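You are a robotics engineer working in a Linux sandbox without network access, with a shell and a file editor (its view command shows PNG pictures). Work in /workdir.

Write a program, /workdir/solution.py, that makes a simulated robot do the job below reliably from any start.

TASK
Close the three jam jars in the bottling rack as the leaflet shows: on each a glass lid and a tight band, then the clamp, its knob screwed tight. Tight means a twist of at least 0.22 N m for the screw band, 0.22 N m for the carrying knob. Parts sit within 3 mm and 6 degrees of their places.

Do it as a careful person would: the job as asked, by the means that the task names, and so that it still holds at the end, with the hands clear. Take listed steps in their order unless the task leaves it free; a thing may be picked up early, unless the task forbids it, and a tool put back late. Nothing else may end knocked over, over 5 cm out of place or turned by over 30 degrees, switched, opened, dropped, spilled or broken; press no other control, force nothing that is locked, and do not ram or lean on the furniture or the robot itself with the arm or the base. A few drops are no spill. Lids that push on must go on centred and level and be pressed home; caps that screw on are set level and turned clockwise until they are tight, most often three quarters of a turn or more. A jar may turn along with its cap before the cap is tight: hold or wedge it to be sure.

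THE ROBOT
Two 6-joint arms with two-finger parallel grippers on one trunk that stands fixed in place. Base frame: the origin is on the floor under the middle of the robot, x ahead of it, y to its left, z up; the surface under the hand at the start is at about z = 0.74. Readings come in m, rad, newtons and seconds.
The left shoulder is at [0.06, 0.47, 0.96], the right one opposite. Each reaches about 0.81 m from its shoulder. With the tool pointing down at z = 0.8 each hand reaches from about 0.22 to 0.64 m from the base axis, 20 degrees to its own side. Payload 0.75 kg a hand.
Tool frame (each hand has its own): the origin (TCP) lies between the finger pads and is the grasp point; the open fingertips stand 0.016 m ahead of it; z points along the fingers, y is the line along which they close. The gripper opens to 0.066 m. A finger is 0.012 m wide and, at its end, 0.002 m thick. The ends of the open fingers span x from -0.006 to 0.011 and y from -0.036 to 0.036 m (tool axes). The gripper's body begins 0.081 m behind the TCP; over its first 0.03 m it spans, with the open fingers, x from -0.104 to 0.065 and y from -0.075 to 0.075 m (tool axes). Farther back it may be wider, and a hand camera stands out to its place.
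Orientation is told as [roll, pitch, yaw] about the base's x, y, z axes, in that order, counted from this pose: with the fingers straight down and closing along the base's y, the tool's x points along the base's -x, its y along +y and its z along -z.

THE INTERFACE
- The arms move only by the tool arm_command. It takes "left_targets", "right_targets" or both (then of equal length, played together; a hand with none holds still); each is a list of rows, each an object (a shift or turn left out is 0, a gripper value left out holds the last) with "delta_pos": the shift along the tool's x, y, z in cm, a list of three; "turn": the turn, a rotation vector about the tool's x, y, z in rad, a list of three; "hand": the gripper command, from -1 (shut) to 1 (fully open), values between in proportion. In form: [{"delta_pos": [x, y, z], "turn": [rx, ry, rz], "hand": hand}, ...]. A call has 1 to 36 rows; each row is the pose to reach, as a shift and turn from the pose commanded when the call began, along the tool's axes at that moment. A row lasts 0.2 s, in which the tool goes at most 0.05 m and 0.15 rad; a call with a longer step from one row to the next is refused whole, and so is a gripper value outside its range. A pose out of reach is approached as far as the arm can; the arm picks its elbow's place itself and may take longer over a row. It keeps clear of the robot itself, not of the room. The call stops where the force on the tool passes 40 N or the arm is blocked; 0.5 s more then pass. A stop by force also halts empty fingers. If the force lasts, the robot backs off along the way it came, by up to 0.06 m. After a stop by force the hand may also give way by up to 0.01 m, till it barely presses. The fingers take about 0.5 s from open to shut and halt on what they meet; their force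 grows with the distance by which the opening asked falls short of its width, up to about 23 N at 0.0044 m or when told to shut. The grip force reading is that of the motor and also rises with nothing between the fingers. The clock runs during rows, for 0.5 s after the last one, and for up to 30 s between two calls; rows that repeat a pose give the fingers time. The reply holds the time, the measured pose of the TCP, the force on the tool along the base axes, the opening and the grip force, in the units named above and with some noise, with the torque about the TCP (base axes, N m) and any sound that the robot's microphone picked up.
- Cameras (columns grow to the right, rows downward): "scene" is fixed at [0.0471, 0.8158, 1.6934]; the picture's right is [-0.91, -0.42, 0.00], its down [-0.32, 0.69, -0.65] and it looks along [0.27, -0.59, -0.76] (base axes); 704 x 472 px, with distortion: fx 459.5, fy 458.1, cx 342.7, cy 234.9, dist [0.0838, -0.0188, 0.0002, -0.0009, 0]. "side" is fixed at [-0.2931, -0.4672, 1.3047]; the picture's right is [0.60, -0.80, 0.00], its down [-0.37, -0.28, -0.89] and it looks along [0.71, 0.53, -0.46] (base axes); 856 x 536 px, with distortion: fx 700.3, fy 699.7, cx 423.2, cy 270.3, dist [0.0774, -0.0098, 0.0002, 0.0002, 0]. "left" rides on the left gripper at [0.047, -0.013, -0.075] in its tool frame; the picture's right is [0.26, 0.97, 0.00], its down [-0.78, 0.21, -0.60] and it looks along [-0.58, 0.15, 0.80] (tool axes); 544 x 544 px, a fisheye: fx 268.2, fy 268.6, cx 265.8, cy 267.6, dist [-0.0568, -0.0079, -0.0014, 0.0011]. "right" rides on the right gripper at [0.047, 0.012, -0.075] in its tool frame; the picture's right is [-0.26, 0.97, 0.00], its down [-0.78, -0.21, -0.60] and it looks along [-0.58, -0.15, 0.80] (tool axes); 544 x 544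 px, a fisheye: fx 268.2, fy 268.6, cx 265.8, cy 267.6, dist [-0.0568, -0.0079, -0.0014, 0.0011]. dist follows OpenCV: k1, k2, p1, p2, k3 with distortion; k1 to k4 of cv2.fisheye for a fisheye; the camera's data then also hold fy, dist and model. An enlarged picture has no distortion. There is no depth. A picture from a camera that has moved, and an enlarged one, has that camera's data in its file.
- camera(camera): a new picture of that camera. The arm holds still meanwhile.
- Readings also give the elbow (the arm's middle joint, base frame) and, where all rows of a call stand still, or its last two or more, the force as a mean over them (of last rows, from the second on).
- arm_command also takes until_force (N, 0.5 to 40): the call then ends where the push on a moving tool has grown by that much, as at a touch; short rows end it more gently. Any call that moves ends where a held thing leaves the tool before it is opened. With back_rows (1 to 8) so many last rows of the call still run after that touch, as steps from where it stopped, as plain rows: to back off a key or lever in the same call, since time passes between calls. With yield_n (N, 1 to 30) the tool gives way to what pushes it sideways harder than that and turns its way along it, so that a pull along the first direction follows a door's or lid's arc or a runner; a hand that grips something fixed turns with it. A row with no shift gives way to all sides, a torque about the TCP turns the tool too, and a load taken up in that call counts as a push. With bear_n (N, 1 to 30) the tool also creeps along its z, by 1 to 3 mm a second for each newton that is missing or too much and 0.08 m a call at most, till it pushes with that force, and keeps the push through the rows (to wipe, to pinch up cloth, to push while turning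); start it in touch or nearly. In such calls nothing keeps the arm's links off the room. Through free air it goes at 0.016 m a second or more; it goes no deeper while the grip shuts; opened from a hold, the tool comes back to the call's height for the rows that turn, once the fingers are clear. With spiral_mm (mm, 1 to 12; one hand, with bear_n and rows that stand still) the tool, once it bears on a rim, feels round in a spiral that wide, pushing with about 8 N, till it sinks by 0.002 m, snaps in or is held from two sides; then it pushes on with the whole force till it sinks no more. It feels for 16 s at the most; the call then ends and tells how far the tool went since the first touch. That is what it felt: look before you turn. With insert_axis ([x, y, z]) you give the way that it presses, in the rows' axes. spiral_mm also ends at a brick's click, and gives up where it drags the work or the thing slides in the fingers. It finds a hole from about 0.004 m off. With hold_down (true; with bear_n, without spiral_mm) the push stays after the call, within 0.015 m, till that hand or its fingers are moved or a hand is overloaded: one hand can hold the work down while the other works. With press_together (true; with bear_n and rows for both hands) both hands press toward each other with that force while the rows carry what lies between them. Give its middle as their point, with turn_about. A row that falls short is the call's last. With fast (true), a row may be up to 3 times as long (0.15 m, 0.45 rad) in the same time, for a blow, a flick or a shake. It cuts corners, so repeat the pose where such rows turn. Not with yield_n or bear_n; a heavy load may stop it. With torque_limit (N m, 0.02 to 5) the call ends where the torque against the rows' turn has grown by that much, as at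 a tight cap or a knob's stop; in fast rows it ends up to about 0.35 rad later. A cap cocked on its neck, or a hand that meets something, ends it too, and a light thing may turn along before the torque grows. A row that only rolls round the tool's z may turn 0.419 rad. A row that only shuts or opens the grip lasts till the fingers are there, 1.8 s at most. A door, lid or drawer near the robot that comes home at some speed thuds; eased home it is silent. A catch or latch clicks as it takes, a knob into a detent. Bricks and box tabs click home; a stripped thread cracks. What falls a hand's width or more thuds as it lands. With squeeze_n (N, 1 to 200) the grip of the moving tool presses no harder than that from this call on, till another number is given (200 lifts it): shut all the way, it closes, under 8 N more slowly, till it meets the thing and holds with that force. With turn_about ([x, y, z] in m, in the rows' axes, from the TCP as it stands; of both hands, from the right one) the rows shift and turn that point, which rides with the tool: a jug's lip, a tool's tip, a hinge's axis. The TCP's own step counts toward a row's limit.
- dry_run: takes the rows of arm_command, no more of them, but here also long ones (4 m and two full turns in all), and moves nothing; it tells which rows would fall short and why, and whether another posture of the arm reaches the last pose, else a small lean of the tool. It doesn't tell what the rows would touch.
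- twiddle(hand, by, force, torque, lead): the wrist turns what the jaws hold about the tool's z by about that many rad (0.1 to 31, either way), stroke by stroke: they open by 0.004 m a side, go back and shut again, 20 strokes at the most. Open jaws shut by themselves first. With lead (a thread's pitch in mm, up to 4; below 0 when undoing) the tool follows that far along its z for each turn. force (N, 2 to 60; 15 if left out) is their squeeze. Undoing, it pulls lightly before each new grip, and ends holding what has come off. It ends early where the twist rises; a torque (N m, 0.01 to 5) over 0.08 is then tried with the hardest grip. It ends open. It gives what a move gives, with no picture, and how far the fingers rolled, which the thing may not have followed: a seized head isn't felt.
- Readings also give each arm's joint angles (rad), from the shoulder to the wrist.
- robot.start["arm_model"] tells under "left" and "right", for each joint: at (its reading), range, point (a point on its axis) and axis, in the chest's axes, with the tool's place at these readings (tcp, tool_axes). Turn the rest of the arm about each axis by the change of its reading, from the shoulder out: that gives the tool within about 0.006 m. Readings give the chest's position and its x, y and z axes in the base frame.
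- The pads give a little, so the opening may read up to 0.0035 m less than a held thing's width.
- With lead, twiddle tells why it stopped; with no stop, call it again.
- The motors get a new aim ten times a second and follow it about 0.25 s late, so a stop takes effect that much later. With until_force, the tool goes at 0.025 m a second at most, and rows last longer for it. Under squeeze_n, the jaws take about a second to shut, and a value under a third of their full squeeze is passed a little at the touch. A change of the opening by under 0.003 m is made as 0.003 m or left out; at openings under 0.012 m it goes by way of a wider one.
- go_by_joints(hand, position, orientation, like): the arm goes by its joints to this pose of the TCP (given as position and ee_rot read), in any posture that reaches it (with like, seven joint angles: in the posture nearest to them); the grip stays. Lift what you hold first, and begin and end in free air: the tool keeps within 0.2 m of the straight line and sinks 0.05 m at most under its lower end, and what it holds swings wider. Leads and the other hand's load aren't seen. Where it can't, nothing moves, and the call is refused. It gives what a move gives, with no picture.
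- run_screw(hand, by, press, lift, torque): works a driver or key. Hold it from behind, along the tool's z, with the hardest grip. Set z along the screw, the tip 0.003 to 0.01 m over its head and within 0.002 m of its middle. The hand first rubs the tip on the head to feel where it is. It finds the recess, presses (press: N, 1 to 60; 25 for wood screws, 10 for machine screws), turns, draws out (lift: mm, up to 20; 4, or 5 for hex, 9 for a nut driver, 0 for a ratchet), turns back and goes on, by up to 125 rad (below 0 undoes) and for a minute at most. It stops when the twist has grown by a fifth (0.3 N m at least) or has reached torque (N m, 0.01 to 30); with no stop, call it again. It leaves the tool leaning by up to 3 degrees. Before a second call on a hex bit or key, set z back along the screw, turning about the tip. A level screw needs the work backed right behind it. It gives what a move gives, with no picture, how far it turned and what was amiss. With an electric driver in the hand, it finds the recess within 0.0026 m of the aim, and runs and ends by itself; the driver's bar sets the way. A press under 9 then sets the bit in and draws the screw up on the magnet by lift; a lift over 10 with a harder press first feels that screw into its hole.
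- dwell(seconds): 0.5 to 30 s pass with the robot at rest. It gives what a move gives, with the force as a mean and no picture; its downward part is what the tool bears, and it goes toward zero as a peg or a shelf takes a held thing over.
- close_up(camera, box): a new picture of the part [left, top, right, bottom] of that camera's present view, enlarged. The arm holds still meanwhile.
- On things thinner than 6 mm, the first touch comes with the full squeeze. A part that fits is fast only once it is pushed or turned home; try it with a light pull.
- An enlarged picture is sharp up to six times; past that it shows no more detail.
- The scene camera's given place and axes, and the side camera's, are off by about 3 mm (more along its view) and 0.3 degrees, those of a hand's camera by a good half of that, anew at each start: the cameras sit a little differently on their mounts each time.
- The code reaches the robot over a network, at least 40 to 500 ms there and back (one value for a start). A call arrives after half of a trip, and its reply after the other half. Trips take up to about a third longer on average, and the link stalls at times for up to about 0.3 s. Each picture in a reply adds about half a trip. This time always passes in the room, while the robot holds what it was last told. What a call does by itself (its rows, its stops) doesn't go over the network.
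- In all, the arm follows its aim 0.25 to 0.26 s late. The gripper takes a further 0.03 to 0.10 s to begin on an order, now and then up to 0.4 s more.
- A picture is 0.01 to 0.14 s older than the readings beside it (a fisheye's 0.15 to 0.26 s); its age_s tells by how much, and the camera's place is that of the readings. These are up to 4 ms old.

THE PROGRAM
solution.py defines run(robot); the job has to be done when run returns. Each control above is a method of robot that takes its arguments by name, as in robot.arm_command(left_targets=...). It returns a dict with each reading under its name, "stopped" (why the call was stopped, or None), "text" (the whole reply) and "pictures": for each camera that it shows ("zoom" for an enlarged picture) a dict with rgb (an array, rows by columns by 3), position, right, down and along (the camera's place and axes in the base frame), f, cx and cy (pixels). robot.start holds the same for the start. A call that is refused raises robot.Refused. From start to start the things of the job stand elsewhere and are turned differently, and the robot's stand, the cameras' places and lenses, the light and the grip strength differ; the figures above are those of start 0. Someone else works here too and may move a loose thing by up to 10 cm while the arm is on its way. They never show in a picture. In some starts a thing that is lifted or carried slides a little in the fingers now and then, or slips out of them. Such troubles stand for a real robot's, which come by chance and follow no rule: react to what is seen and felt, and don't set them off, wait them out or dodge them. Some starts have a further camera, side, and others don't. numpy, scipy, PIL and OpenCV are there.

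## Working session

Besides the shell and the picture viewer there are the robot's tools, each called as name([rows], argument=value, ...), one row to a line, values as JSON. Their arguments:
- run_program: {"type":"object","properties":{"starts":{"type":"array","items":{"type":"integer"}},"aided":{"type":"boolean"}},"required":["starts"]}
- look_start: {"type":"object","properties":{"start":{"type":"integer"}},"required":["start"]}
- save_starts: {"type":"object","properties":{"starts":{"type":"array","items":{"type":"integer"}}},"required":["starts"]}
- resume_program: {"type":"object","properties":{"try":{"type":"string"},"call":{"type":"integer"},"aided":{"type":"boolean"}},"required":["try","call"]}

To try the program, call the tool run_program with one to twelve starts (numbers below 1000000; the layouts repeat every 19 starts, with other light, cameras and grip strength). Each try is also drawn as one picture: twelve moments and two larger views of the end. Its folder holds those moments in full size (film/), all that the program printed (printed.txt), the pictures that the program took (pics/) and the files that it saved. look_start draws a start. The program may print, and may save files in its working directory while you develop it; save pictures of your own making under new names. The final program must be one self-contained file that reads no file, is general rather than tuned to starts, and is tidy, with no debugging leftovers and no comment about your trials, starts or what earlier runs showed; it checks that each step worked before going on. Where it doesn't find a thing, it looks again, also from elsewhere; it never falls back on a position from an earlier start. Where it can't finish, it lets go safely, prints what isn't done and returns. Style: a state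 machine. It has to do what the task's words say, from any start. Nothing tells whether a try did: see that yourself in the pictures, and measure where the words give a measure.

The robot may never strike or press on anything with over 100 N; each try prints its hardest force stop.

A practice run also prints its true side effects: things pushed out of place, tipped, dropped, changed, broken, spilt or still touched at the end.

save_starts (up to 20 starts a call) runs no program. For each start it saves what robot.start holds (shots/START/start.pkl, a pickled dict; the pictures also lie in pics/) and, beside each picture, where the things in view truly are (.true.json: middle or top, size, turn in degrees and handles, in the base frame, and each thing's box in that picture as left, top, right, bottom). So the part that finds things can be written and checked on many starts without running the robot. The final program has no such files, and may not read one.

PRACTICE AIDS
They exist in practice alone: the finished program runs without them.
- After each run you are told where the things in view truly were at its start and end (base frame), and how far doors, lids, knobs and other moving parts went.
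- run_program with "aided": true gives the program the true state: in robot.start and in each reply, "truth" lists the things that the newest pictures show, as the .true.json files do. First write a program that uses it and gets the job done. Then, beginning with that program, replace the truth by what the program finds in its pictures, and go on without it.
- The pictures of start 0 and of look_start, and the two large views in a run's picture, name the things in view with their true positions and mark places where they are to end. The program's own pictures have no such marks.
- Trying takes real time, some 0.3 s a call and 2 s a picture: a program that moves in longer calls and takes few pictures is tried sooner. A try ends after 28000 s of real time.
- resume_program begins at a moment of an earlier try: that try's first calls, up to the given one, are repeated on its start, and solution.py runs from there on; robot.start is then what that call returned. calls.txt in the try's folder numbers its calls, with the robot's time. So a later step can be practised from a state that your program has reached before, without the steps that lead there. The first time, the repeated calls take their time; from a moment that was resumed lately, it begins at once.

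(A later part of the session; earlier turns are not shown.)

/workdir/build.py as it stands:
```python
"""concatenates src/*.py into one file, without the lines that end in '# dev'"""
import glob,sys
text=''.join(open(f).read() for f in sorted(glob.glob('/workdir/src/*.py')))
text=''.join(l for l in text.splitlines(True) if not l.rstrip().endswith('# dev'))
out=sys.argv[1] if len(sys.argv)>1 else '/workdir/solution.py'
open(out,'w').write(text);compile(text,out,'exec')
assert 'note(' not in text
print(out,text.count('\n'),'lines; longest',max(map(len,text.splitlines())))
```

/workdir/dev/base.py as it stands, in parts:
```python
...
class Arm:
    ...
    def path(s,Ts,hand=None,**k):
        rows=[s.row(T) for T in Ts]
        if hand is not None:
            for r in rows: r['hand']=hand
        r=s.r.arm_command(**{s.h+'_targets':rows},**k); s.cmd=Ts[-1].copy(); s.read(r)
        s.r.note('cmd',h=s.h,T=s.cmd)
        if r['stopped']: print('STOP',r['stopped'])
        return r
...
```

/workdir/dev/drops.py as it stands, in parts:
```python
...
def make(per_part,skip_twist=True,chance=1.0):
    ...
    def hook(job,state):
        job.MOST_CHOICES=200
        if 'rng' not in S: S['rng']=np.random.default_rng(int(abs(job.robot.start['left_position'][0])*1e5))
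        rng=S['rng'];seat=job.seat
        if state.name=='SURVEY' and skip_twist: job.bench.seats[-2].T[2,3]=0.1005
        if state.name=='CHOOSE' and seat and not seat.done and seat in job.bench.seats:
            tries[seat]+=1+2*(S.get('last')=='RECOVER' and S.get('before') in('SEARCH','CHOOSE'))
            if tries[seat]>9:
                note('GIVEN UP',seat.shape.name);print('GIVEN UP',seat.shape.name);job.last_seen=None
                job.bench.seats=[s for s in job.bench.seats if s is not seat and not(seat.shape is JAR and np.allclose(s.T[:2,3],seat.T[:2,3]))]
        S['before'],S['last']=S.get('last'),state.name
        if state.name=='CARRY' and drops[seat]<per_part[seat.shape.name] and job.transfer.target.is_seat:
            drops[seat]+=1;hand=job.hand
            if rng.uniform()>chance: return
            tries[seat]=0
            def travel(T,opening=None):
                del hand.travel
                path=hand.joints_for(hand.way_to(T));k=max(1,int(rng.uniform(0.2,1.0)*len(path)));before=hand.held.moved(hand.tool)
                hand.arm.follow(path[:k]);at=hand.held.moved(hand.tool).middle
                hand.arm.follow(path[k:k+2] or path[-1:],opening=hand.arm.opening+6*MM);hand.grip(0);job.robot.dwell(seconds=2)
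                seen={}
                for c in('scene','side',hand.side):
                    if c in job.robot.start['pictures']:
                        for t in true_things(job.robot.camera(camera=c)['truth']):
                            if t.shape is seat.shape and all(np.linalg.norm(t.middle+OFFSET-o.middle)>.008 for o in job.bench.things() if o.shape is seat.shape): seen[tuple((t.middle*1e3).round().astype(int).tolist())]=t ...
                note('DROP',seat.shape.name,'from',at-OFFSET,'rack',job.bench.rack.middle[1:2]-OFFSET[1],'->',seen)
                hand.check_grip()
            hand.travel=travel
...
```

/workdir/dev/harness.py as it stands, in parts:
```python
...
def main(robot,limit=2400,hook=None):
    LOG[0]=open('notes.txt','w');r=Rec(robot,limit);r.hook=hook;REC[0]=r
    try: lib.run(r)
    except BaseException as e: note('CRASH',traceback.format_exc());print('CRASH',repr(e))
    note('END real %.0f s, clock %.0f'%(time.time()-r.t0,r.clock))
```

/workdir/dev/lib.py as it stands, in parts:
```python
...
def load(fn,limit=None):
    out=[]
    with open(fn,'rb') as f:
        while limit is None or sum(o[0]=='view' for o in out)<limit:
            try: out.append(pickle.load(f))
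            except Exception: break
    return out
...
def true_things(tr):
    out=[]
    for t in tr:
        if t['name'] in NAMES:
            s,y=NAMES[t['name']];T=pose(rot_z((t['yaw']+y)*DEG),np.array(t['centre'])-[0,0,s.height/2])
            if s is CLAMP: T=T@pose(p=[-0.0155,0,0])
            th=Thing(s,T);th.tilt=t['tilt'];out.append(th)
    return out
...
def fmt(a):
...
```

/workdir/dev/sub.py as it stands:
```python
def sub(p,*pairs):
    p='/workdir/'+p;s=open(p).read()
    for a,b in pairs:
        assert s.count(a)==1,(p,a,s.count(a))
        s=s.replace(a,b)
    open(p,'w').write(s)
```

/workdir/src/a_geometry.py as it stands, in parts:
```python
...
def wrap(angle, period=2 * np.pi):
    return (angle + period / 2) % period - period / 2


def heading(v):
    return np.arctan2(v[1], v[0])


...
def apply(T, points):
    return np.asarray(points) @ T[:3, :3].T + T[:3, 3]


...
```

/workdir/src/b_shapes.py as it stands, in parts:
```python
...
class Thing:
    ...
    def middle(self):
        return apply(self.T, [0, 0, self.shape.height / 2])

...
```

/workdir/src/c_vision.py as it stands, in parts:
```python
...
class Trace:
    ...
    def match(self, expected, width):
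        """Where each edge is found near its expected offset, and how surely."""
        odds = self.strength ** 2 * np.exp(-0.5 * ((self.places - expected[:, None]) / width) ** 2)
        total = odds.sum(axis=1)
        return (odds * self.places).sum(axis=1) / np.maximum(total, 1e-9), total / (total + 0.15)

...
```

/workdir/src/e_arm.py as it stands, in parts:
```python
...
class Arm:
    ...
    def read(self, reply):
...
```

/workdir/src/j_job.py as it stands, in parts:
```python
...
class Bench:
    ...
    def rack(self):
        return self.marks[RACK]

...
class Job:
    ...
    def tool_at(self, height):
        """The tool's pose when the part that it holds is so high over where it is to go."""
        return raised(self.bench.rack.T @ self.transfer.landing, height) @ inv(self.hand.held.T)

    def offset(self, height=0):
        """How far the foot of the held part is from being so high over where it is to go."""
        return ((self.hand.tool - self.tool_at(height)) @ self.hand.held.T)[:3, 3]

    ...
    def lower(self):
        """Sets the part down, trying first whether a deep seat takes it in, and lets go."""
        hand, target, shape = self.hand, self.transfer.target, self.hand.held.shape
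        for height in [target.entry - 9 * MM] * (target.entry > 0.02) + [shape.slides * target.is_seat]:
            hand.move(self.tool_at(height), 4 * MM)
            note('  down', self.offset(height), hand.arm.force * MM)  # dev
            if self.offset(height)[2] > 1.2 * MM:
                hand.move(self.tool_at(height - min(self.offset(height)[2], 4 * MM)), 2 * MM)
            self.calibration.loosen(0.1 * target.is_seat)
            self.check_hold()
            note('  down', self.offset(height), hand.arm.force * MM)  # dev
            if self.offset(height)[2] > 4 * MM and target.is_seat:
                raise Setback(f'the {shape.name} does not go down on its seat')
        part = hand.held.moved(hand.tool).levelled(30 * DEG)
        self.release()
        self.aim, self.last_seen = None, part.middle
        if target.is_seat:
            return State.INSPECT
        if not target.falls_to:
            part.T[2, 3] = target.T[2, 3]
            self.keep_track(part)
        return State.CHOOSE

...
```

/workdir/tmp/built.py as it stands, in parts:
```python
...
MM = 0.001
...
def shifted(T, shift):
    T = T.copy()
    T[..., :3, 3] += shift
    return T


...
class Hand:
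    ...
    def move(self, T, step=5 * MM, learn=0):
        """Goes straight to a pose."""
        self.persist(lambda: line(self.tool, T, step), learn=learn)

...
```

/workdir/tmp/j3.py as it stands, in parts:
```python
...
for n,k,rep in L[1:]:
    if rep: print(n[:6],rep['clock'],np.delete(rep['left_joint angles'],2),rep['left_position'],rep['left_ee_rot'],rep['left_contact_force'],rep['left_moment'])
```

```bash
cd /workdir
cat > solution.py <<'E'
import sys,os; sys.path.insert(0,'/workdir/dev')
import harness
def hook(job,state):
    if state.name=='SURVEY': raise SystemExit('located')
def run(robot): harness.main(robot,1000,hook)
E
```

```text
(no output)
```

run_program(starts=[450,18,24,207,317,404,421,7], aided=true)

```text
start 450: the program ran to its end; ended at 48 s after 13 calls; force stops 0; side effects: none; picture: runs/027_start450/film.png
truly, at the start (base frame, m): plum jam jar middle [0.4, 0.244, 0.789], turned 93.0 degrees; glass lid middle [0.455, 0.421, 0.753], turned 1.0 degrees; plum jam jar middle [0.343, 0.361, 0.777], turned 165.0 degrees; glass lid middle [0.457, 0.315, 0.759], turned 53.0 degrees; plum jam jar middle [0.742, 0.224, 0.765], turned 21.0 degrees; glass lid middle [0.586, 0.265, 0.759], turned -110.0 degrees; three-armed clamp middle [0.64, -0.147, 0.76], turned 45.0 degrees; screw band middle [0.333, -0.08, 0.75], turned -107.0 degrees; screw band middle [0.369, -0.184, 0.757], turned 142.0 degrees; screw band middle [0.507, -0.148, 0.762], turned 112.0 degrees; carrying knob middle [0.428, -0.044, 0.769], turned -91.0 degrees; bottling rack middle [0.495, 0.1, 0.814], turned -90.0 degrees; preserving board middle [0.535, 0.1, 0.746], turned -90.0 degrees
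truly, at the end (base frame, m): plum jam jar middle [0.4, 0.244, 0.789], turned 93.0 degrees; glass lid middle [0.455, 0.421, 0.753], turned 1.0 degrees; plum jam jar middle [0.343, 0.361, 0.777], turned 165.0 degrees; glass lid middle [0.457, 0.315, 0.759], turned 53.0 degrees; plum jam jar middle [0.742, 0.224, 0.765], turned 21.0 degrees; glass lid middle [0.586, 0.265, 0.759], turned -110.0 degrees; three-armed clamp middle [0.64, -0.147, 0.76], turned 45.0 degrees; screw band middle [0.333, -0.08, 0.75], turned -107.0 degrees; screw band middle [0.369, -0.184, 0.757], turned 142.0 degrees; screw band middle [0.507, -0.148, 0.762], turned 112.0 degrees; carrying knob middle [0.428, -0.044, 0.769], turned -91.0 degrees
CRASH SystemExit('located')

start 18: the program ran to its end; ended at 28 s after 7 calls; force stops 0; side effects: none; picture: runs/027_start18/film.png
truly, at the start (base frame, m): plum jam jar middle [0.355, 0.236, 0.777], turned -87.0 degrees; glass lid middle [0.693, 0.249, 0.755], turned -144.0 degrees; plum jam jar middle [0.661, 0.149, 0.789], turned -105.0 degrees; glass lid middle [0.36, 0.095, 0.747], turned -21.0 degrees; plum jam jar middle [0.445, 0.244, 0.789], turned -81.0 degrees; glass lid middle [0.54, 0.163, 0.759], turned -6.0 degrees; three-armed clamp middle [0.618, -0.25, 0.76], turned -90.0 degrees; screw band middle [0.43, -0.21, 0.762], turned -90.0 degrees; screw band middle [0.5, -0.24, 0.762], turned -178.0 degrees; screw band middle [0.396, -0.366, 0.757], turned 98.0 degrees; carrying knob middle [0.508, -0.306, 0.769], turned -19.0 degrees; bottling rack middle [0.495, -0.05, 0.814], turned -90.0 degrees; preserving board middle [0.535, -0.05, 0.746], turned -90.0 degrees
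truly, at the end (base frame, m): plum jam jar middle [0.355, 0.236, 0.777], turned -87.0 degrees; glass lid middle [0.693, 0.249, 0.755], turned -144.0 degrees; plum jam jar middle [0.661, 0.149, 0.789], turned -105.0 degrees; glass lid middle [0.36, 0.095, 0.747], turned -21.0 degrees; plum jam jar middle [0.445, 0.244, 0.789], turned -81.0 degrees; glass lid middle [0.54, 0.163, 0.759], turned -6.0 degrees; three-armed clamp middle [0.618, -0.25, 0.76], turned -90.0 degrees; screw band middle [0.43, -0.21, 0.762], turned -90.0 degrees; screw band middle [0.5, -0.24, 0.762], turned -178.0 degrees; screw band middle [0.396, -0.366, 0.757], turned 98.0 degrees; carrying knob middle [0.508, -0.306, 0.769], turned -19.0 degrees
CRASH SystemExit('located')

start 24: the program ran to its end; ended at 26 s after 7 calls; force stops 0; side effects: none; picture: runs/027_start24/film.png
truly, at the start (base frame, m): plum jam jar middle [0.35, 0.303, 0.781], turned 143.0 degrees; glass lid middle [0.462, 0.421, 0.754], turned 141.0 degrees; plum jam jar middle [0.725, 0.223, 0.781], turned 92.0 degrees; glass lid middle [0.692, 0.384, 0.755], turned -115.0 degrees; plum jam jar middle [0.59, 0.389, 0.789], turned 104.0 degrees; glass lid middle [0.368, 0.412, 0.75], turned -42.0 degrees; three-armed clamp middle [0.594, -0.112, 0.76], turned -66.0 degrees; screw band middle [0.464, -0.219, 0.759], turned -163.0 degrees; screw band middle [0.455, -0.134, 0.762], turned 68.0 degrees; screw band middle [0.34, -0.062, 0.75], turned -39.0 degrees; carrying knob middle [0.386, -0.227, 0.757], turned 155.0 degrees; bottling rack middle [0.495, 0.1, 0.814], turned -90.0 degrees; preserving board middle [0.535, 0.1, 0.746], turned -90.0 degrees
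truly, at the end (base frame, m): plum jam jar middle [0.35, 0.303, 0.781], turned 143.0 degrees; glass lid middle [0.462, 0.421, 0.754], turned 141.0 degrees; plum jam jar middle [0.725, 0.223, 0.781], turned 92.0 degrees; glass lid middle [0.692, 0.384, 0.755], turned -115.0 degrees; plum jam jar middle [0.59, 0.389, 0.789], turned 104.0 degrees; glass lid middle [0.368, 0.412, 0.75], turned -42.0 degrees; three-armed clamp middle [0.594, -0.112, 0.76], turned -66.0 degrees; screw band middle [0.464, -0.219, 0.759], turned -163.0 degrees; screw band middle [0.455, -0.134, 0.762], turned 68.0 degrees; screw band middle [0.34, -0.062, 0.75], turned -39.0 degrees; carrying knob middle [0.386, -0.227, 0.757], turned 155.0 degrees
CRASH SystemExit('located')

start 207: the program ran to its end; ended at 29 s after 8 calls; force stops 0; side effects: none; picture: runs/027_start207/film.png
truly, at the start (base frame, m): plum jam jar middle [0.356, 0.357, 0.777], turned -144.0 degrees; glass lid middle [0.452, 0.427, 0.75], turned 107.0 degrees; plum jam jar middle [0.681, 0.226, 0.789], turned 90.0 degrees; glass lid middle [0.441, 0.302, 0.759], turned -87.0 degrees; plum jam jar middle [0.622, 0.355, 0.789], turned -33.0 degrees; glass lid middle [0.53, 0.268, 0.759], turned -45.0 degrees; three-armed clamp middle [0.618, -0.1, 0.76], turned -90.0 degrees; screw band middle [0.358, -0.194, 0.75], turned -71.0 degrees; screw band middle [0.491, -0.197, 0.762], turned 83.0 degrees; screw band middle [0.355, -0.101, 0.75], turned 7.0 degrees; carrying knob middle [0.471, -0.119, 0.769], turned -40.0 degrees; bottling rack middle [0.495, 0.1, 0.814], turned -90.0 degrees; preserving board middle [0.535, 0.1, 0.746], turned -90.0 degrees; gingerbread figure middle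 [0.42, 0.303, 0.567], turned -90.0 degrees
truly, at the end (base frame, m): plum jam jar middle [0.356, 0.357, 0.777], turned -144.0 degrees; glass lid middle [0.452, 0.427, 0.75], turned 107.0 degrees; plum jam jar middle [0.681, 0.226, 0.789], turned 90.0 degrees; glass lid middle [0.441, 0.302, 0.759], turned -87.0 degrees; plum jam jar middle [0.622, 0.355, 0.789], turned -33.0 degrees; glass lid middle [0.53, 0.268, 0.759], turned -45.0 degrees; three-armed clamp middle [0.618, -0.1, 0.76], turned -90.0 degrees; screw band middle [0.358, -0.194, 0.75], turned -71.0 degrees; screw band middle [0.491, -0.197, 0.762], turned 83.0 degrees; screw band middle [0.355, -0.101, 0.75], turned 7.0 degrees; carrying knob middle [0.471, -0.119, 0.769], turned -40.0 degrees
CRASH SystemExit('located')

start 317: the program ran to its end; ended at 27 s after 7 calls; force stops 0; side effects: none; picture: runs/027_start317/film.png
truly, at the start (base frame, m): plum jam jar middle [0.4, 0.244, 0.789], turned 93.0 degrees; glass lid middle [0.455, 0.421, 0.753], turned 1.0 degrees; plum jam jar middle [0.343, 0.361, 0.777], turned 165.0 degrees; glass lid middle [0.457, 0.315, 0.759], turned 53.0 degrees; plum jam jar middle [0.742, 0.224, 0.765], turned 21.0 degrees; glass lid middle [0.586, 0.265, 0.759], turned -110.0 degrees; three-armed clamp middle [0.64, -0.147, 0.76], turned 45.0 degrees; screw band middle [0.333, -0.08, 0.75], turned -107.0 degrees; screw band middle [0.369, -0.184, 0.757], turned 142.0 degrees; screw band middle [0.507, -0.148, 0.762], turned 112.0 degrees; carrying knob middle [0.428, -0.044, 0.769], turned -91.0 degrees; bottling rack middle [0.495, 0.1, 0.814], turned -90.0 degrees; preserving board middle [0.535, 0.1, 0.746], turned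 -90.0 degrees
truly, at the end (base frame, m): plum jam jar middle [0.4, 0.244, 0.789], turned 93.0 degrees; glass lid middle [0.455, 0.421, 0.753], turned 1.0 degrees; plum jam jar middle [0.343, 0.361, 0.777], turned 165.0 degrees; glass lid middle [0.457, 0.315, 0.759], turned 53.0 degrees; plum jam jar middle [0.742, 0.224, 0.765], turned 21.0 degrees; glass lid middle [0.586, 0.265, 0.759], turned -110.0 degrees; three-armed clamp middle [0.64, -0.147, 0.76], turned 45.0 degrees; screw band middle [0.333, -0.08, 0.75], turned -107.0 degrees; screw band middle [0.369, -0.184, 0.757], turned 142.0 degrees; screw band middle [0.507, -0.148, 0.762], turned 112.0 degrees; carrying knob middle [0.428, -0.044, 0.769], turned -91.0 degrees
CRASH SystemExit('located')

start 404: the program ran to its end; ended at 26 s after 7 calls; force stops 0; side effects: none; picture: runs/027_start404/film.png
truly, at the start (base frame, m): plum jam jar middle [0.35, 0.303, 0.781], turned 143.0 degrees; glass lid middle [0.462, 0.421, 0.754], turned 141.0 degrees; plum jam jar middle [0.725, 0.223, 0.781], turned 92.0 degrees; glass lid middle [0.692, 0.384, 0.755], turned -115.0 degrees; plum jam jar middle [0.59, 0.389, 0.789], turned 104.0 degrees; glass lid middle [0.368, 0.412, 0.75], turned -42.0 degrees; three-armed clamp middle [0.594, -0.112, 0.76], turned -66.0 degrees; screw band middle [0.464, -0.219, 0.759], turned -163.0 degrees; screw band middle [0.455, -0.134, 0.762], turned 68.0 degrees; screw band middle [0.34, -0.062, 0.75], turned -39.0 degrees; carrying knob middle [0.386, -0.227, 0.757], turned 155.0 degrees; bottling rack middle [0.495, 0.1, 0.814], turned -90.0 degrees; preserving board middle [0.535, 0.1, 0.746], turned -90.0 degrees
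truly, at the end (base frame, m): plum jam jar middle [0.35, 0.303, 0.781], turned 143.0 degrees; glass lid middle [0.462, 0.421, 0.754], turned 141.0 degrees; plum jam jar middle [0.725, 0.223, 0.781], turned 92.0 degrees; glass lid middle [0.692, 0.384, 0.755], turned -115.0 degrees; plum jam jar middle [0.59, 0.389, 0.789], turned 104.0 degrees; glass lid middle [0.368, 0.412, 0.75], turned -42.0 degrees; three-armed clamp middle [0.594, -0.112, 0.76], turned -66.0 degrees; screw band middle [0.464, -0.219, 0.759], turned -163.0 degrees; screw band middle [0.455, -0.134, 0.762], turned 68.0 degrees; screw band middle [0.34, -0.062, 0.75], turned -39.0 degrees; carrying knob middle [0.386, -0.227, 0.757], turned 155.0 degrees
CRASH SystemExit('located')

start 421: the program ran to its end; ended at 26 s after 7 calls; force stops 0; side effects: none; picture: runs/027_start421/film.png
truly, at the start (base frame, m): plum jam jar middle [0.713, 0.373, 0.782], turned 108.0 degrees; glass lid middle [0.622, 0.294, 0.759], turned -21.0 degrees; plum jam jar middle [0.681, 0.221, 0.789], turned 108.0 degrees; glass lid middle [0.338, 0.373, 0.747], turned -22.0 degrees; plum jam jar middle [0.626, 0.405, 0.789], turned -173.0 degrees; glass lid middle [0.427, 0.406, 0.759], turned 164.0 degrees; three-armed clamp middle [0.618, -0.1, 0.76], turned -90.0 degrees; screw band middle [0.347, -0.078, 0.75], turned 98.0 degrees; screw band middle [0.383, -0.201, 0.757], turned 170.0 degrees; screw band middle [0.515, -0.165, 0.762], turned -90.0 degrees; carrying knob middle [0.48, -0.036, 0.769], turned 5.0 degrees; bottling rack middle [0.495, 0.1, 0.814], turned -90.0 degrees; preserving board middle [0.535, 0.1, 0.746], turned -90.0 degrees; pointed tree half middle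 [0.39, -0.168, 0.579], turned -90.0 degrees
truly, at the end (base frame, m): plum jam jar middle [0.713, 0.373, 0.782], turned 108.0 degrees; glass lid middle [0.622, 0.294, 0.759], turned -21.0 degrees; plum jam jar middle [0.681, 0.221, 0.789], turned 108.0 degrees; glass lid middle [0.338, 0.373, 0.747], turned -22.0 degrees; plum jam jar middle [0.626, 0.405, 0.789], turned -173.0 degrees; glass lid middle [0.427, 0.406, 0.759], turned 164.0 degrees; three-armed clamp middle [0.618, -0.1, 0.76], turned -90.0 degrees; screw band middle [0.347, -0.078, 0.75], turned 98.0 degrees; screw band middle [0.383, -0.201, 0.757], turned 170.0 degrees; screw band middle [0.515, -0.165, 0.762], turned -90.0 degrees; carrying knob middle [0.48, -0.036, 0.769], turned 5.0 degrees
CRASH SystemExit('located')

start 7: the program ran to its end; ended at 29 s after 7 calls; force stops 0; side effects: none; picture: runs/027_start7/film.png
truly, at the start (base frame, m): plum jam jar middle [0.46, 0.265, 0.789], turned 73.0 degrees; glass lid middle [0.494, 0.369, 0.759], turned -11.0 degrees; plum jam jar middle [0.313, 0.285, 0.765], turned 173.0 degrees; glass lid middle [0.572, 0.384, 0.759], turned -115.0 degrees; plum jam jar middle [0.65, 0.193, 0.789], turned -10.0 degrees; glass lid middle [0.652, 0.269, 0.759], turned 105.0 degrees; three-armed clamp middle [0.618, -0.1, 0.76], turned -90.0 degrees; screw band middle [0.371, -0.123, 0.758], turned 170.0 degrees; screw band middle [0.436, -0.219, 0.759], turned 99.0 degrees; screw band middle [0.516, -0.22, 0.759], turned 137.0 degrees; carrying knob middle [0.357, -0.019, 0.757], turned -172.0 degrees; bottling rack middle [0.495, 0.1, 0.814], turned -90.0 degrees; preserving board middle [0.535, 0.1, 0.746], turned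 -90.0 degrees
truly, at the end (base frame, m): plum jam jar middle [0.46, 0.265, 0.789], turned 73.0 degrees; plum jam jar middle [0.313, 0.285, 0.765], turned 173.0 degrees; glass lid middle [0.572, 0.384, 0.759], turned -115.0 degrees; plum jam jar middle [0.65, 0.193, 0.789], turned -10.0 degrees; glass lid middle [0.652, 0.269, 0.759], turned 105.0 degrees; three-armed clamp middle [0.618, -0.1, 0.76], turned -90.0 degrees; screw band middle [0.371, -0.123, 0.758], turned 170.0 degrees; screw band middle [0.436, -0.219, 0.759], turned 99.0 degrees; screw band middle [0.516, -0.22, 0.759], turned 137.0 degrees; carrying knob middle [0.357, -0.019, 0.757], turned -172.0 degrees
CRASH SystemExit('located')
```

```bash
cd /workdir && for d in runs/027*; do echo $d $(grep -E "^rack|^board|##|!!!" $d/notes.txt | tr '\n' ' '); done
```

```text
runs/027_start18 rack 0.45 board(530 -59 746) t0 rack(490 -59 814) t0
runs/027_start207 rack 0.14 rack 0.48 board(529 97 746) t0 rack(490 93 814) t0
runs/027_start24 rack 0.37 board(528 95 746) t0 rack(488 105 814) t0
runs/027_start317 rack 0.45 board(546 99 746) t0 rack(504 97 814) t0
runs/027_start404 rack 0.44 board(533 103 746) t0 rack(493 102 814) t0
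runs/027_start421 rack 0.48 board(538 91 746) t0 rack(497 93 814) t0
runs/027_start450 rack 0.12 rack 0.14 rack 0.43 board(526 91 746) t0 rack(487 111 814) t0
runs/027_start7 rack 0.45 board(539 96 746) t0 rack(499 99 814) t0
```

```bash
cd /workdir && grep -c "does not go down" runs/02[256]*/notes.txt | grep -v ":0"; cat > dev/jardown.py <<'E'
import sys,glob,re; sys.path.insert(0,'/workdir/dev')
from lib import *
for f in sorted(glob.glob('/workdir/runs/%s*/notes.txt'%sys.argv[1])):
    lines=open(f).read().split('\n');spans=[]
    for i,l in enumerate(lines):
        if 'does not go down' in l:
            a=[x for x in lines[:i] if x.startswith('LOWER')][-1];b=lines[i+1]
            rt=[x for x in lines[:i] if x.startswith(' route')][-1]
            spans.append((int(a.split('#')[1]),int(b.split('#')[1]),rt))
    if not spans: continue
    L=load(f.replace('notes.txt','log.pkl'));calls=[(n,k,r) for n,k,r in L[1:] if r is not None]
    for a,b,rt in spans:
        side='left' if 'left' in rt else 'right';print(f.split('/')[3],rt.split('>')[-1])
        for i in range(a-2,b):
            name,k,r=calls[i]
            if not isinstance(r,dict) or 'truth' not in r or name=='camera': continue
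            tr=true_things(r['truth']);rack=[t for t in tr if t.shape is RACK];p=np.array(r[side+'_position'])
            jars=[t for t in tr if t.shape is JAR]
            if not rack or not jars: continue
            j=max(jars,key=lambda t:t.middle[2]);m=apply(inv(rack[0].T),j.middle);s=min(SOCKETS*MM,key=lambda s:norm(s-m[:2]))
            print('   ',i+1,name[:5],fmt(m-np.r_[s,.047]),'tilt',j.tilt,'yaw %.0f'%(wrap(heading(j.T[:,0])-heading(rack[0].T[:,0]),60*DEG)/DEG),'rack',fmt(rack[0].middle),r[side+'_contact_force'],r['stopped'] and 'STOP')
E
python3 dev/jardown.py '02[256]'
```

```text
runs/022_start394/notes.txt:3
runs/022_start409/notes.txt:1
runs/022_start414/notes.txt:1
runs/025_start421/notes.txt:1
runs/025_start430/notes.txt:1
runs/025_start434/notes.txt:1
runs/026_start437/notes.txt:2
runs/026_start439/notes.txt:1
runs/026_start441/notes.txt:3
022_start394  2.30 left h63 lean54 (459 47 762)
    122 go_by (1.0 0.7 25) tilt 0 yaw 1 rack (495 100 814) [1.5, -4.9, 0.7] None
    124 arm_c (1.0 -0.3 18.0) tilt 0 yaw -0 rack (495 100 814) [-5.5, 2.3, 9.7] None
    125 arm_c (2.0 -1.3 18.0) tilt 2 yaw -0 rack (495 100 814) [-14.6, 20.5, 11.6] None
022_start394  2.30 left h63 lean54 (459 47 762)
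    132 arm_c (1.0 -1.3 27) tilt 1 yaw -1 rack (495 100 814) [-9.8, 13.3, 4.7] None
    134 arm_c (1.0 -2.3 19.0) tilt 1 yaw -1 rack (495 100 814) [-11.7, 16.6, 11.2] None
    135 arm_c (2.0 -3.3 20.0) tilt 0 yaw -1 rack (495 100 814) [-4.1, -1.1, 12.1] None
022_start394  2.30 left h63 lean54 (459 47 762)
    153 go_by (2.0 -1.3 27) tilt 0 yaw -0 rack (495 100 814) [-6.3, 13.8, 2.0] None
    155 arm_c (1.0 -2.3 19.0) tilt 0 yaw -0 rack (495 100 814) [-1.2, -1.4, 7.5] None
    156 arm_c (2.0 -2.3 19.0) tilt 1 yaw -0 rack (495 100 814) [-14.7, 18.6, 11.1] None
022_start409  0.25 right h21 lean12 (494 -44 871)
    668 go_by (0.0 -0.7 0.0) tilt 0 yaw -3 rack (495 -50 814) [-22.2, -21.4, -5.1] None
    670 arm_c (0.0 -0.7 0.0) tilt 0 yaw -3 rack (495 -50 814) [25.0, 22.7, 2.4] None
    671 arm_c (0.0 -0.7 0.0) tilt 0 yaw -3 rack (495 -50 814) [7.7, 6.7, 10.0] None
022_start414  0.58 right h21 lean24 (493 -1.7 871)
    720 go_by (1.0 -0.3 0.0) tilt 0 yaw -2 rack (495 0.0 814) [-17.8, -20.3, -3.4] None
    722 arm_c (1.0 -0.3 0.0) tilt 0 yaw -2 rack (495 0.0 814) [19.5, 22.6, 0.9] None
    723 arm_c (1.0 -0.3 0.0) tilt 0 yaw -2 rack (495 0.0 814) [13.4, 15.7, 7.6] None
025_start421  1.71 left h63 lean48 (458 154 762)
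    151 go_by (1.0 -0.7 27) tilt 0 yaw 0 rack (495 100 814) [-15.5, 6.5, 0.6] None
    153 arm_c (1.0 -0.7 18.0) tilt 0 yaw 1 rack (495 100 814) [2.8, 2.0, 9.4] None
    154 arm_c (1.0 -0.7 17.0) tilt 0 yaw 1 rack (495 100 814) [-1.7, 6.8, 12.6] None
025_start430  1.23 left h63 lean36 (462 -45 762)
    109 go_by (1.0 -0.3 25) tilt 0 yaw -0 rack (495 0.0 814) [5.5, -11.0, 1.6] None
    111 arm_c (1.0 -2.3 18.0) tilt 0 yaw -0 rack (495 0.0 814) [6.1, -14.2, 9.3] None
    112 arm_c (2.0 -2.3 19.0) tilt 1 yaw -0 rack (495 0.0 814) [5.3, -17.6, 14.7] None
025_start434  1.19 left h63 lean36 (462 -53 762)
    103 go_by (1.0 -0.3 27) tilt 1 yaw 1 rack (495 0.0 814) [-2.0, 4.9, -1.8] None
    105 arm_c (1.0 -2.3 19.0) tilt 0 yaw -0 rack (495 0.0 814) [5.3, -13.8, 8.0] None
    106 arm_c (1.0 -2.3 19.0) tilt 1 yaw -0 rack (495 0.0 814) [-7.5, 10.2, 8.6] None
026_start437  1.20 left h63 lean36 (464 -53 762)
    130 go_by (1.0 -0.3 26) tilt 0 yaw -0 rack (495 0.0 814) [6.9, -12.4, 1.4] None
    132 arm_c (1.0 -1.3 19.0) tilt 0 yaw -0 rack (495 0.0 814) [-4.8, 4.7, 6.9] None
    133 arm_c (1.0 -1.3 18.0) tilt 2 yaw -0 rack (495 0.0 814) [-2.9, 0.6, 10.7] None
026_start437  1.20 left h63 lean36 (464 -53 762)
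    148 go_by (1.0 0.7 26) tilt 1 yaw -0 rack (495 0.0 814) [-0.2, -0.6, 1.2] None
    150 arm_c (2.0 -2.3 19.0) tilt 0 yaw -0 rack (495 0.0 814) [6.5, -14.9, 8.2] None
    151 arm_c (2.0 -2.3 19.0) tilt 2 yaw -0 rack (495 0.0 814) [-11.0, 15.8, 9.4] None
026_start439  2.42 left h63 lean54 (463 149 762)
    144 go_by (1.0 0.3 26) tilt 0 yaw 0 rack (495 100 814) [2.0, -2.3, 1.7] None
    146 arm_c (1.0 -0.7 18.0) tilt 1 yaw 0 rack (495 100 814) [-0.4, 3.5, 10.4] None
    147 arm_c (1.0 -2.7 19.0) tilt 2 yaw 0 rack (495 100 814) [-2.6, 5.8, 13.7] None
026_start441  1.20 left h63 lean36 (464 -55 762)
    103 go_by (1.0 -1.3 26) tilt 1 yaw -0 rack (495 0.0 814) [3.5, -5.3, 0.2] None
    105 arm_c (1.0 -2.3 19.0) tilt 0 yaw -0 rack (495 0.0 814) [11.3, -23.5, 4.8] None
    106 arm_c (2.0 -2.3 19.0) tilt 1 yaw -0 rack (495 0.0 814) [3.9, -10.1, 12.0] None
026_start441  1.20 left h63 lean36 (464 -55 762)
    117 go_by (1.0 0.7 26) tilt 1 yaw -0 rack (495 0.0 814) [-2.0, 2.6, 1.7] None
    119 arm_c (1.0 -1.3 19.0) tilt 0 yaw -0 rack (495 0.0 814) [-2.6, 2.9, 7.5] None
    120 arm_c (2.0 -2.3 19.0) tilt 1 yaw -0 rack (495 0.0 814) [-2.0, -0.2, 9.3] None
026_start441  1.20 left h63 lean36 (464 -55 762)
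    134 go_by (1.0 0.7 27) tilt 1 yaw -0 rack (495 0.0 814) [-14.5, 27.6, -0.8] None
    136 arm_c (1.0 -1.3 18.0) tilt 0 yaw -0 rack (495 0.0 814) [5.5, -13.6, 9.5] None
    137 arm_c (1.0 -1.3 18.0) tilt 1 yaw -1 rack (495 0.0 814) [-7.5, 6.9, 10.8] None
```

```bash
cd /workdir && for r in 022_start394 025_start421 025_start430 025_start434 026_start437 026_start439 026_start441; do echo $r; grep -B22 "does not go down" runs/$r/notes.txt | grep -E "^  (down|hover)|SETBACK" | cut -c1-90; done; echo; python3 - <<'E'
import glob,re,numpy as np
rows=[]
for f in sorted(glob.glob('/workdir/runs/02[256]*/notes.txt')):
    L=open(f).read().split('\n');rt=None
    for i,l in enumerate(L):
        if l.startswith(' route'): rt=l
        if l.startswith('LOWER') and 'jar' in rt and rt.endswith('762)'):
            j=i+1;d=[]
            while not re.match('[A-Z!]',L[j]):
                if L[j].startswith('  down'): d.append(L[j].split(')')[0][7:]+')')
                j+=1
            rows.append((rt.split('>')[-1].split('(')[0].split(None,1)[1],d[0],d[1],L[j][:7]))
for r in sorted(rows):
    if 'h63' in r[0] and r[3]=='INSPECT': print(*r)
E
```

```text
022_start394
  hover (0.3 0.6 25)
  down (-0.2 -0.1 4.7) (-5.5 2.3 9.7)
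  down (0.2 -0.5 5.7) (-14.6 20 11.6)
!!! SETBACK the jar does not go down on its seat
  hover (0.5 -0.8 27)
  down (0.4 -1.8 5.8) (-11.7 16.6 11.2)
  down (1.9 -2.6 6.9) (-4.1 -1.1 12.1)
!!! SETBACK the jar does not go down on its seat
  hover (1.2 -0.7 27)
  hover (0.9 -0.6 27)
  hover (1.2 -0.2 27)
  down (-0.5 -1.5 5.0) (-1.2 -1.4 7.5)
  down (0.4 -1.9 5.9) (-14.7 18.6 11.1)
!!! SETBACK the jar does not go down on its seat
025_start421
  hover (0.0 -1.0 26)
  hover (0.2 -0.7 27)
  down (0.2 0.0 3.9) (2.8 2.0 9.4)
  down (0.5 -1.1 4.7) (-1.7 6.8 12.6)
!!! SETBACK the jar does not go down on its seat
025_start430
  hover (0.7 -0.9 28)
  hover (0.0 0.0 25)
  down (1.0 -1.7 5.9) (6.1 -14.2 9.3)
  down (0.8 -1.7 6.2) (5.3 -17.6 14.7)
!!! SETBACK the jar does not go down on its seat
025_start434
  hover (1.1 -1.2 28)
  hover (0.8 0.3 27)
  down (1.3 -2.5 5.8) (5.3 -13.8 8.0)
  down (0.9 -1.9 6.0) (-7.5 10.2 8.6)
!!! SETBACK the jar does not go down on its seat
026_start437
  hover (-0.8 0.6 25)
  hover (-1.3 -0.2 27)
  hover (0.8 -0.6 26)
  down (1.2 -1.7 5.9) (-4.8 4.7 6.9)
  down (0.5 -1.4 5.7) (-2.9 0.6 10.7)
!!! SETBACK the jar does not go down on its seat
  hover (1.0 -0.4 25)
  hover (0.9 -1.5 27)
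  hover (0.5 0.8 27)
  down (1.3 -1.3 6.8) (6.5 -14.9 8.2)
  down (0.4 -1.8 6.7) (-11.0 15.8 9.4)
!!! SETBACK the jar does not go down on its seat
026_start439
  down (-0.9 1.6 -4.7) (-7.2 4.3 4.1)
  hover (0.8 0.1 26)
  down (1.5 -1.2 5.1) (-0.4 3.5 10.4)
  down (0.4 -1.4 5.8) (-2.6 5.8 13.7)
!!! SETBACK the jar does not go down on its seat
026_start441
  hover (0.9 -0.8 28)
  hover (1.4 -0.6 28)
  hover (0.7 -0.8 27)
  down (0.7 -2.4 6.0) (11.3 -24 4.8)
  down (0.5 -2.2 6.4) (3.9 -10.1 12.0)
!!! SETBACK the jar does not go down on its seat
  hover (0.9 0.1 26)
  down (0.4 -1.8 6.0) (-2.6 2.9 7.5)
  down (0.3 -2.4 6.7) (-2.0 -0.2 9.3)
!!! SETBACK the jar does not go down on its seat
  hover (0.2 0.1 28)
  down (0.3 -1.3 4.8) (5.5 -13.6 9.5)
  down (0.5 -1.3 5.4) (-7.5 6.9 10.8)
!!! SETBACK the jar does not go down on its seat

left h63 lean0  (-0.2 0.3 -2.0) (-0.9 1.0 -1.7) INSPECT
left h63 lean0  (-0.3 -0.3 -1.5) (-0.7 0.5 -1.9) INSPECT
left h63 lean0  (-0.5 -0.1 -0.8) (-0.8 0.7 -0.7) INSPECT
left h63 lean0  (-0.5 0.0 -1.7) (-1.3 0.0 -2.3) INSPECT
left h63 lean0  (-0.5 0.2 0.2) (-0.4 0.3 0.1) INSPECT
left h63 lean0  (-0.6 1.0 -2.0) (-0.2 2.5 -2.8) INSPECT
left h63 lean0  (-0.9 0.8 -2.0) (-0.2 0.8 -2.1) INSPECT
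left h63 lean0  (0.1 -0.2 -1.2) (0.1 -0.3 -1.3) INSPECT
left h63 lean0  (0.1 -0.7 -0.0) (-0.6 -0.5 -0.1) INSPECT
left h63 lean0  (0.4 -0.3 -1.2) (0.6 -0.1 -1.4) INSPECT
left h63 lean12  (-0.0 0.3 0.9) (0.3 0.3 1.1) INSPECT
left h63 lean12  (-0.0 0.4 -0.3) (0.1 0.1 -0.9) INSPECT
left h63 lean12  (-0.3 -0.8 2.4) (-0.9 0.2 -4.8) INSPECT
left h63 lean12  (-0.5 0.8 -2.8) (-0.5 0.2 -3.0) INSPECT
left h63 lean12  (-1.1 0.4 -4.7) (-1.1 0.4 -4.3) INSPECT
left h63 lean12  (-1.1 0.9 -2.0) (-1.0 1.0 -2.4) INSPECT
left h63 lean12  (-1.2 0.7 -7.5) (-1.5 1.0 -8.0) INSPECT
left h63 lean12  (-1.7 0.9 -8.5) (-0.8 1.0 -8.7) INSPECT
left h63 lean12  (-1.9 1.4 -6.3) (-0.6 0.8 -6.1) INSPECT
left h63 lean12  (-3.3 1.0 -6.9) (-3.0 0.7 -7.0) INSPECT
left h63 lean12  (0.2 -0.5 -0.2) (0.2 -0.3 -0.0) INSPECT
left h63 lean12  (0.7 -1.5 5.2) (-0.4 0.0 -4.6) INSPECT
left h63 lean12  (0.7 0.4 0.6) (0.3 0.4 0.7) INSPECT
left h63 lean18  (-0.2 1.2 -0.9) (0.1 0.7 -1.0) INSPECT
left h63 lean18  (-0.7 0.6 1.4) (-0.3 0.6 -1.4) INSPECT
left h63 lean18  (-0.9 0.4 0.1) (-0.6 0.1 0.6) INSPECT
left h63 lean18  (-1.0 0.3 -3.8) (0.0 0.3 -3.4) INSPECT
left h63 lean18  (-1.8 0.3 -4.4) (-0.0 0.1 -4.9) INSPECT
left h63 lean18  (0.2 0.8 0.5) (0.6 0.5 0.8) INSPECT
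left h63 lean18  (0.3 0.1 -0.8) (0.2 0.0 -1.2) INSPECT
left h63 lean18  (0.6 0.6 0.3) (0.1 0.7 0.3) INSPECT
left h63 lean18  (0.7 -0.3 -0.8) (1.0 -0.0 -0.9) INSPECT
left h63 lean18  (0.7 -0.5 0.1) (-0.1 -0.5 0.3) INSPECT
left h63 lean18  (0.8 -1.0 5.4) (-0.4 0.6 -4.7) INSPECT
left h63 lean24  (-0.2 -0.1 -1.5) (-0.3 0.2 -2.0) INSPECT
left h63 lean24  (-0.2 0.3 -3.9) (-0.4 0.3 -3.8) INSPECT
left h63 lean24  (-0.2 0.6 -0.7) (0.1 0.6 -0.6) INSPECT
left h63 lean24  (-0.3 0.5 -2.5) (-0.2 0.3 -2.5) INSPECT
left h63 lean24  (-0.3 0.9 -6.3) (0.4 0.6 -6.3) INSPECT
left h63 lean24  (-0.7 0.8 -6.0) (-0.5 0.5 -5.6) INSPECT
left h63 lean24  (-1.4 1.2 -6.9) (-0.7 1.0 -7.0) INSPECT
left h63 lean24  (0.1 0.4 -0.0) (0.0 -0.2 0.7) INSPECT
left h63 lean24  (1.1 -1.0 5.1) (0.3 1.6 -3.1) INSPECT
left h63 lean30  (-1.8 1.2 -6.0) (1.6 0.8 -5.7) INSPECT
left h63 lean30  (0.3 -0.7 0.2) (-1.2 -0.7 0.7) INSPECT
left h63 lean36  (-0.0 0.2 -0.6) (0.5 -0.2 -0.5) INSPECT
left h63 lean36  (-0.4 -0.6 1.6) (-0.0 0.5 -6.6) INSPECT
left h63 lean36  (-0.5 0.0 0.9) (0.1 -0.5 1.3) INSPECT
left h63 lean36  (-0.5 0.5 -4.1) (-0.3 0.1 -4.1) INSPECT
left h63 lean36  (-0.6 0.5 1.2) (-0.0 -0.1 -0.9) INSPECT
left h63 lean36  (-1.0 -0.7 -1.4) (-0.7 -0.9 -1.4) INSPECT
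left h63 lean36  (-1.0 0.4 -4.7) (-2.0 0.8 -4.7) INSPECT
left h63 lean36  (-1.1 -0.8 -0.7) (-3.2 -1.1 -0.5) INSPECT
left h63 lean36  (-1.1 0.0 -3.8) (-0.2 -0.5 -4.5) INSPECT
left h63 lean36  (-1.1 0.2 -6.6) (-0.3 -0.2 -6.6) INSPECT
left h63 lean36  (-1.8 0.3 -2.6) (-1.6 -0.1 -2.2) INSPECT
left h63 lean36  (-2.2 1.0 -6.2) (-1.8 0.6 -6.7) INSPECT
left h63 lean36  (0.2 -1.6 3.1) (0.5 -0.6 -8.5) INSPECT
left h63 lean36  (0.4 0.8 -3.2) (0.8 0.3 -3.0) INSPECT
left h63 lean36  (1.5 -1.4 5.4) (-0.6 0.5 -3.2) INSPECT
left h63 lean36  (2.5 -1.4 5.9) (-1.2 0.2 -6.3) INSPECT
left h63 lean36  (2.7 -1.6 5.8) (-0.7 0.4 -5.1) INSPECT
left h63 lean42  (0.5 0.8 0.1) (0.3 1.2 0.5) INSPECT
left h63 lean48  (-0.1 0.3 0.1) (0.4 0.6 0.7) INSPECT
left h63 lean48  (-0.7 1.2 -0.7) (-0.7 0.3 0.2) INSPECT
left h63 lean48  (-1.9 -0.8 -5.1) (-1.1 0.0 -4.9) INSPECT
left h63 lean48  (0.0 0.3 -2.2) (0.6 -0.9 -1.6) INSPECT
left h63 lean54  (-0.1 -1.1 1.2) (-0.1 -0.2 1.9) INSPECT
left h63 lean54  (0.4 0.5 -2.1) (-0.6 0.1 -1.8) INSPECT
left h63 lean54  (0.4 0.8 -1.1) (0.2 0.6 -0.3) INSPECT
left h63 lean54  (0.5 -0.7 4.1) (-0.5 -0.3 -4.8) INSPECT
left h63 lean54  (0.5 -1.2 4.8) (1.1 -0.1 -3.3) INSPECT
left h63 lean54  (0.6 -0.7 -0.1) (0.8 0.0 0.2) INSPECT
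left h63 lean6  (-0.3 0.8 -4.4) (-0.4 0.6 -4.7) INSPECT
left h63 lean6  (-0.3 1.5 -3.0) (-0.3 0.7 -2.7) INSPECT
left h63 lean6  (-0.4 0.6 -3.5) (0.4 -0.6 -3.8) INSPECT
left h63 lean6  (-0.4 0.9 -3.4) (-0.4 1.2 -3.6) INSPECT
left h63 lean6  (-0.6 0.0 0.2) (-0.6 -0.2 -0.0) INSPECT
left h63 lean6  (-0.6 1.7 -4.6) (-0.3 0.8 -5.0) INSPECT
left h63 lean6  (-0.9 1.0 -4.1) (-0.9 0.3 -4.4) INSPECT
left h63 lean6  (-1.0 0.7 -1.4) (0.0 -0.6 -2.2) INSPECT
left h63 lean6  (-1.0 1.3 -6.2) (-0.8 0.9 -6.2) INSPECT
left h63 lean6  (-1.1 0.1 0.1) (-0.8 0.7 0.0) INSPECT
left h63 lean6  (-1.2 1.8 -6.2) (-0.8 0.5 -6.6) INSPECT
left h63 lean6  (0.1 -1.1 -2.0) (0.4 -0.3 -1.8) INSPECT
left h63 lean6  (0.3 1.3 -6.8) (-0.4 0.9 -6.5) INSPECT
left h63 lean6  (0.4 -0.2 -2.1) (0.3 0.5 -2.2) INSPECT
left h63 lean6  (0.7 -0.9 2.2) (0.9 0.3 -2.6) INSPECT
left h63 lean6  (1.2 0.7 -0.9) (0.6 0.9 -0.8) INSPECT
left h63 lean6  (1.4 0.1 3.5) (0.5 -0.7 -2.8) INSPECT
right h63 lean0  (-0.3 -0.8 0.7) (-0.0 -0.5 0.6) INSPECT
right h63 lean0  (-0.7 0.5 -1.5) (-0.3 0.2 -1.7) INSPECT
right h63 lean0  (-0.9 -0.4 -3.9) (-0.9 -0.1 -3.3) INSPECT
right h63 lean24  (-0.2 0.3 -1.5) (1.2 0.2 -1.3) INSPECT
right h63 lean24  (-1.3 -1.1 -8.7) (-0.4 -0.8 -9.0) INSPECT
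right h63 lean24  (-2.8 -1.3 -6.4) (-0.7 -0.5 -6.2) INSPECT
right h63 lean30  (0.2 0.3 4.7) (0.7 -1.0 -3.8) INSPECT
right h63 lean36  (-0.2 -0.2 1.3) (-0.2 -0.6 -3.2) INSPECT
right h63 lean36  (-0.9 -0.5 -2.0) (-1.2 -0.5 -1.7) INSPECT
right h63 lean48  (0.6 1.1 1.5) (0.0 -0.4 -1.4) INSPECT
right h63 lean54  (-0.1 -0.3 -2.3) (-2.3 -1.4 -1.6) INSPECT
right h63 lean54  (-0.2 -0.7 -0.9) (0.9 -0.3 -1.0) INSPECT
right h63 lean54  (-0.9 -1.0 -6.5) (-1.0 -0.6 -6.6) INSPECT
right h63 lean6  (0.0 -0.5 -1.5) (-0.4 -0.3 -1.4) INSPECT
```

```bash
cd /workdir && python3 - <<'E'
import sys; sys.path.insert(0,'dev')
from sub import sub
sub('src/j_job.py',
('''                hand.move(self.tool_at(height - min(self.offset(height)[2], 4 * MM)), 2 * MM)
''','''                hand.move(shifted(self.tool_at(height), -self.offset(height).clip(-4 * MM, 4 * MM)), 2 * MM)
'''))
E
cat > solution.py <<'E'
import sys,os; sys.path.insert(0,'/workdir/dev')
import harness,lib
def run(robot):
    if round(robot.start['pictures']['scene']['position'][0]*1e4)%2==0:
        real=lib.find_rack
        lib.find_rack=lambda view,*a: real(view,*a) if view.fisheye else []
        print('HAND ONLY')
    harness.main(robot,7000)
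E
python3 build.py tmp/built.py; awk 'length>120' tmp/built.py
```

```text
tmp/built.py 1974 lines; longest 120
```

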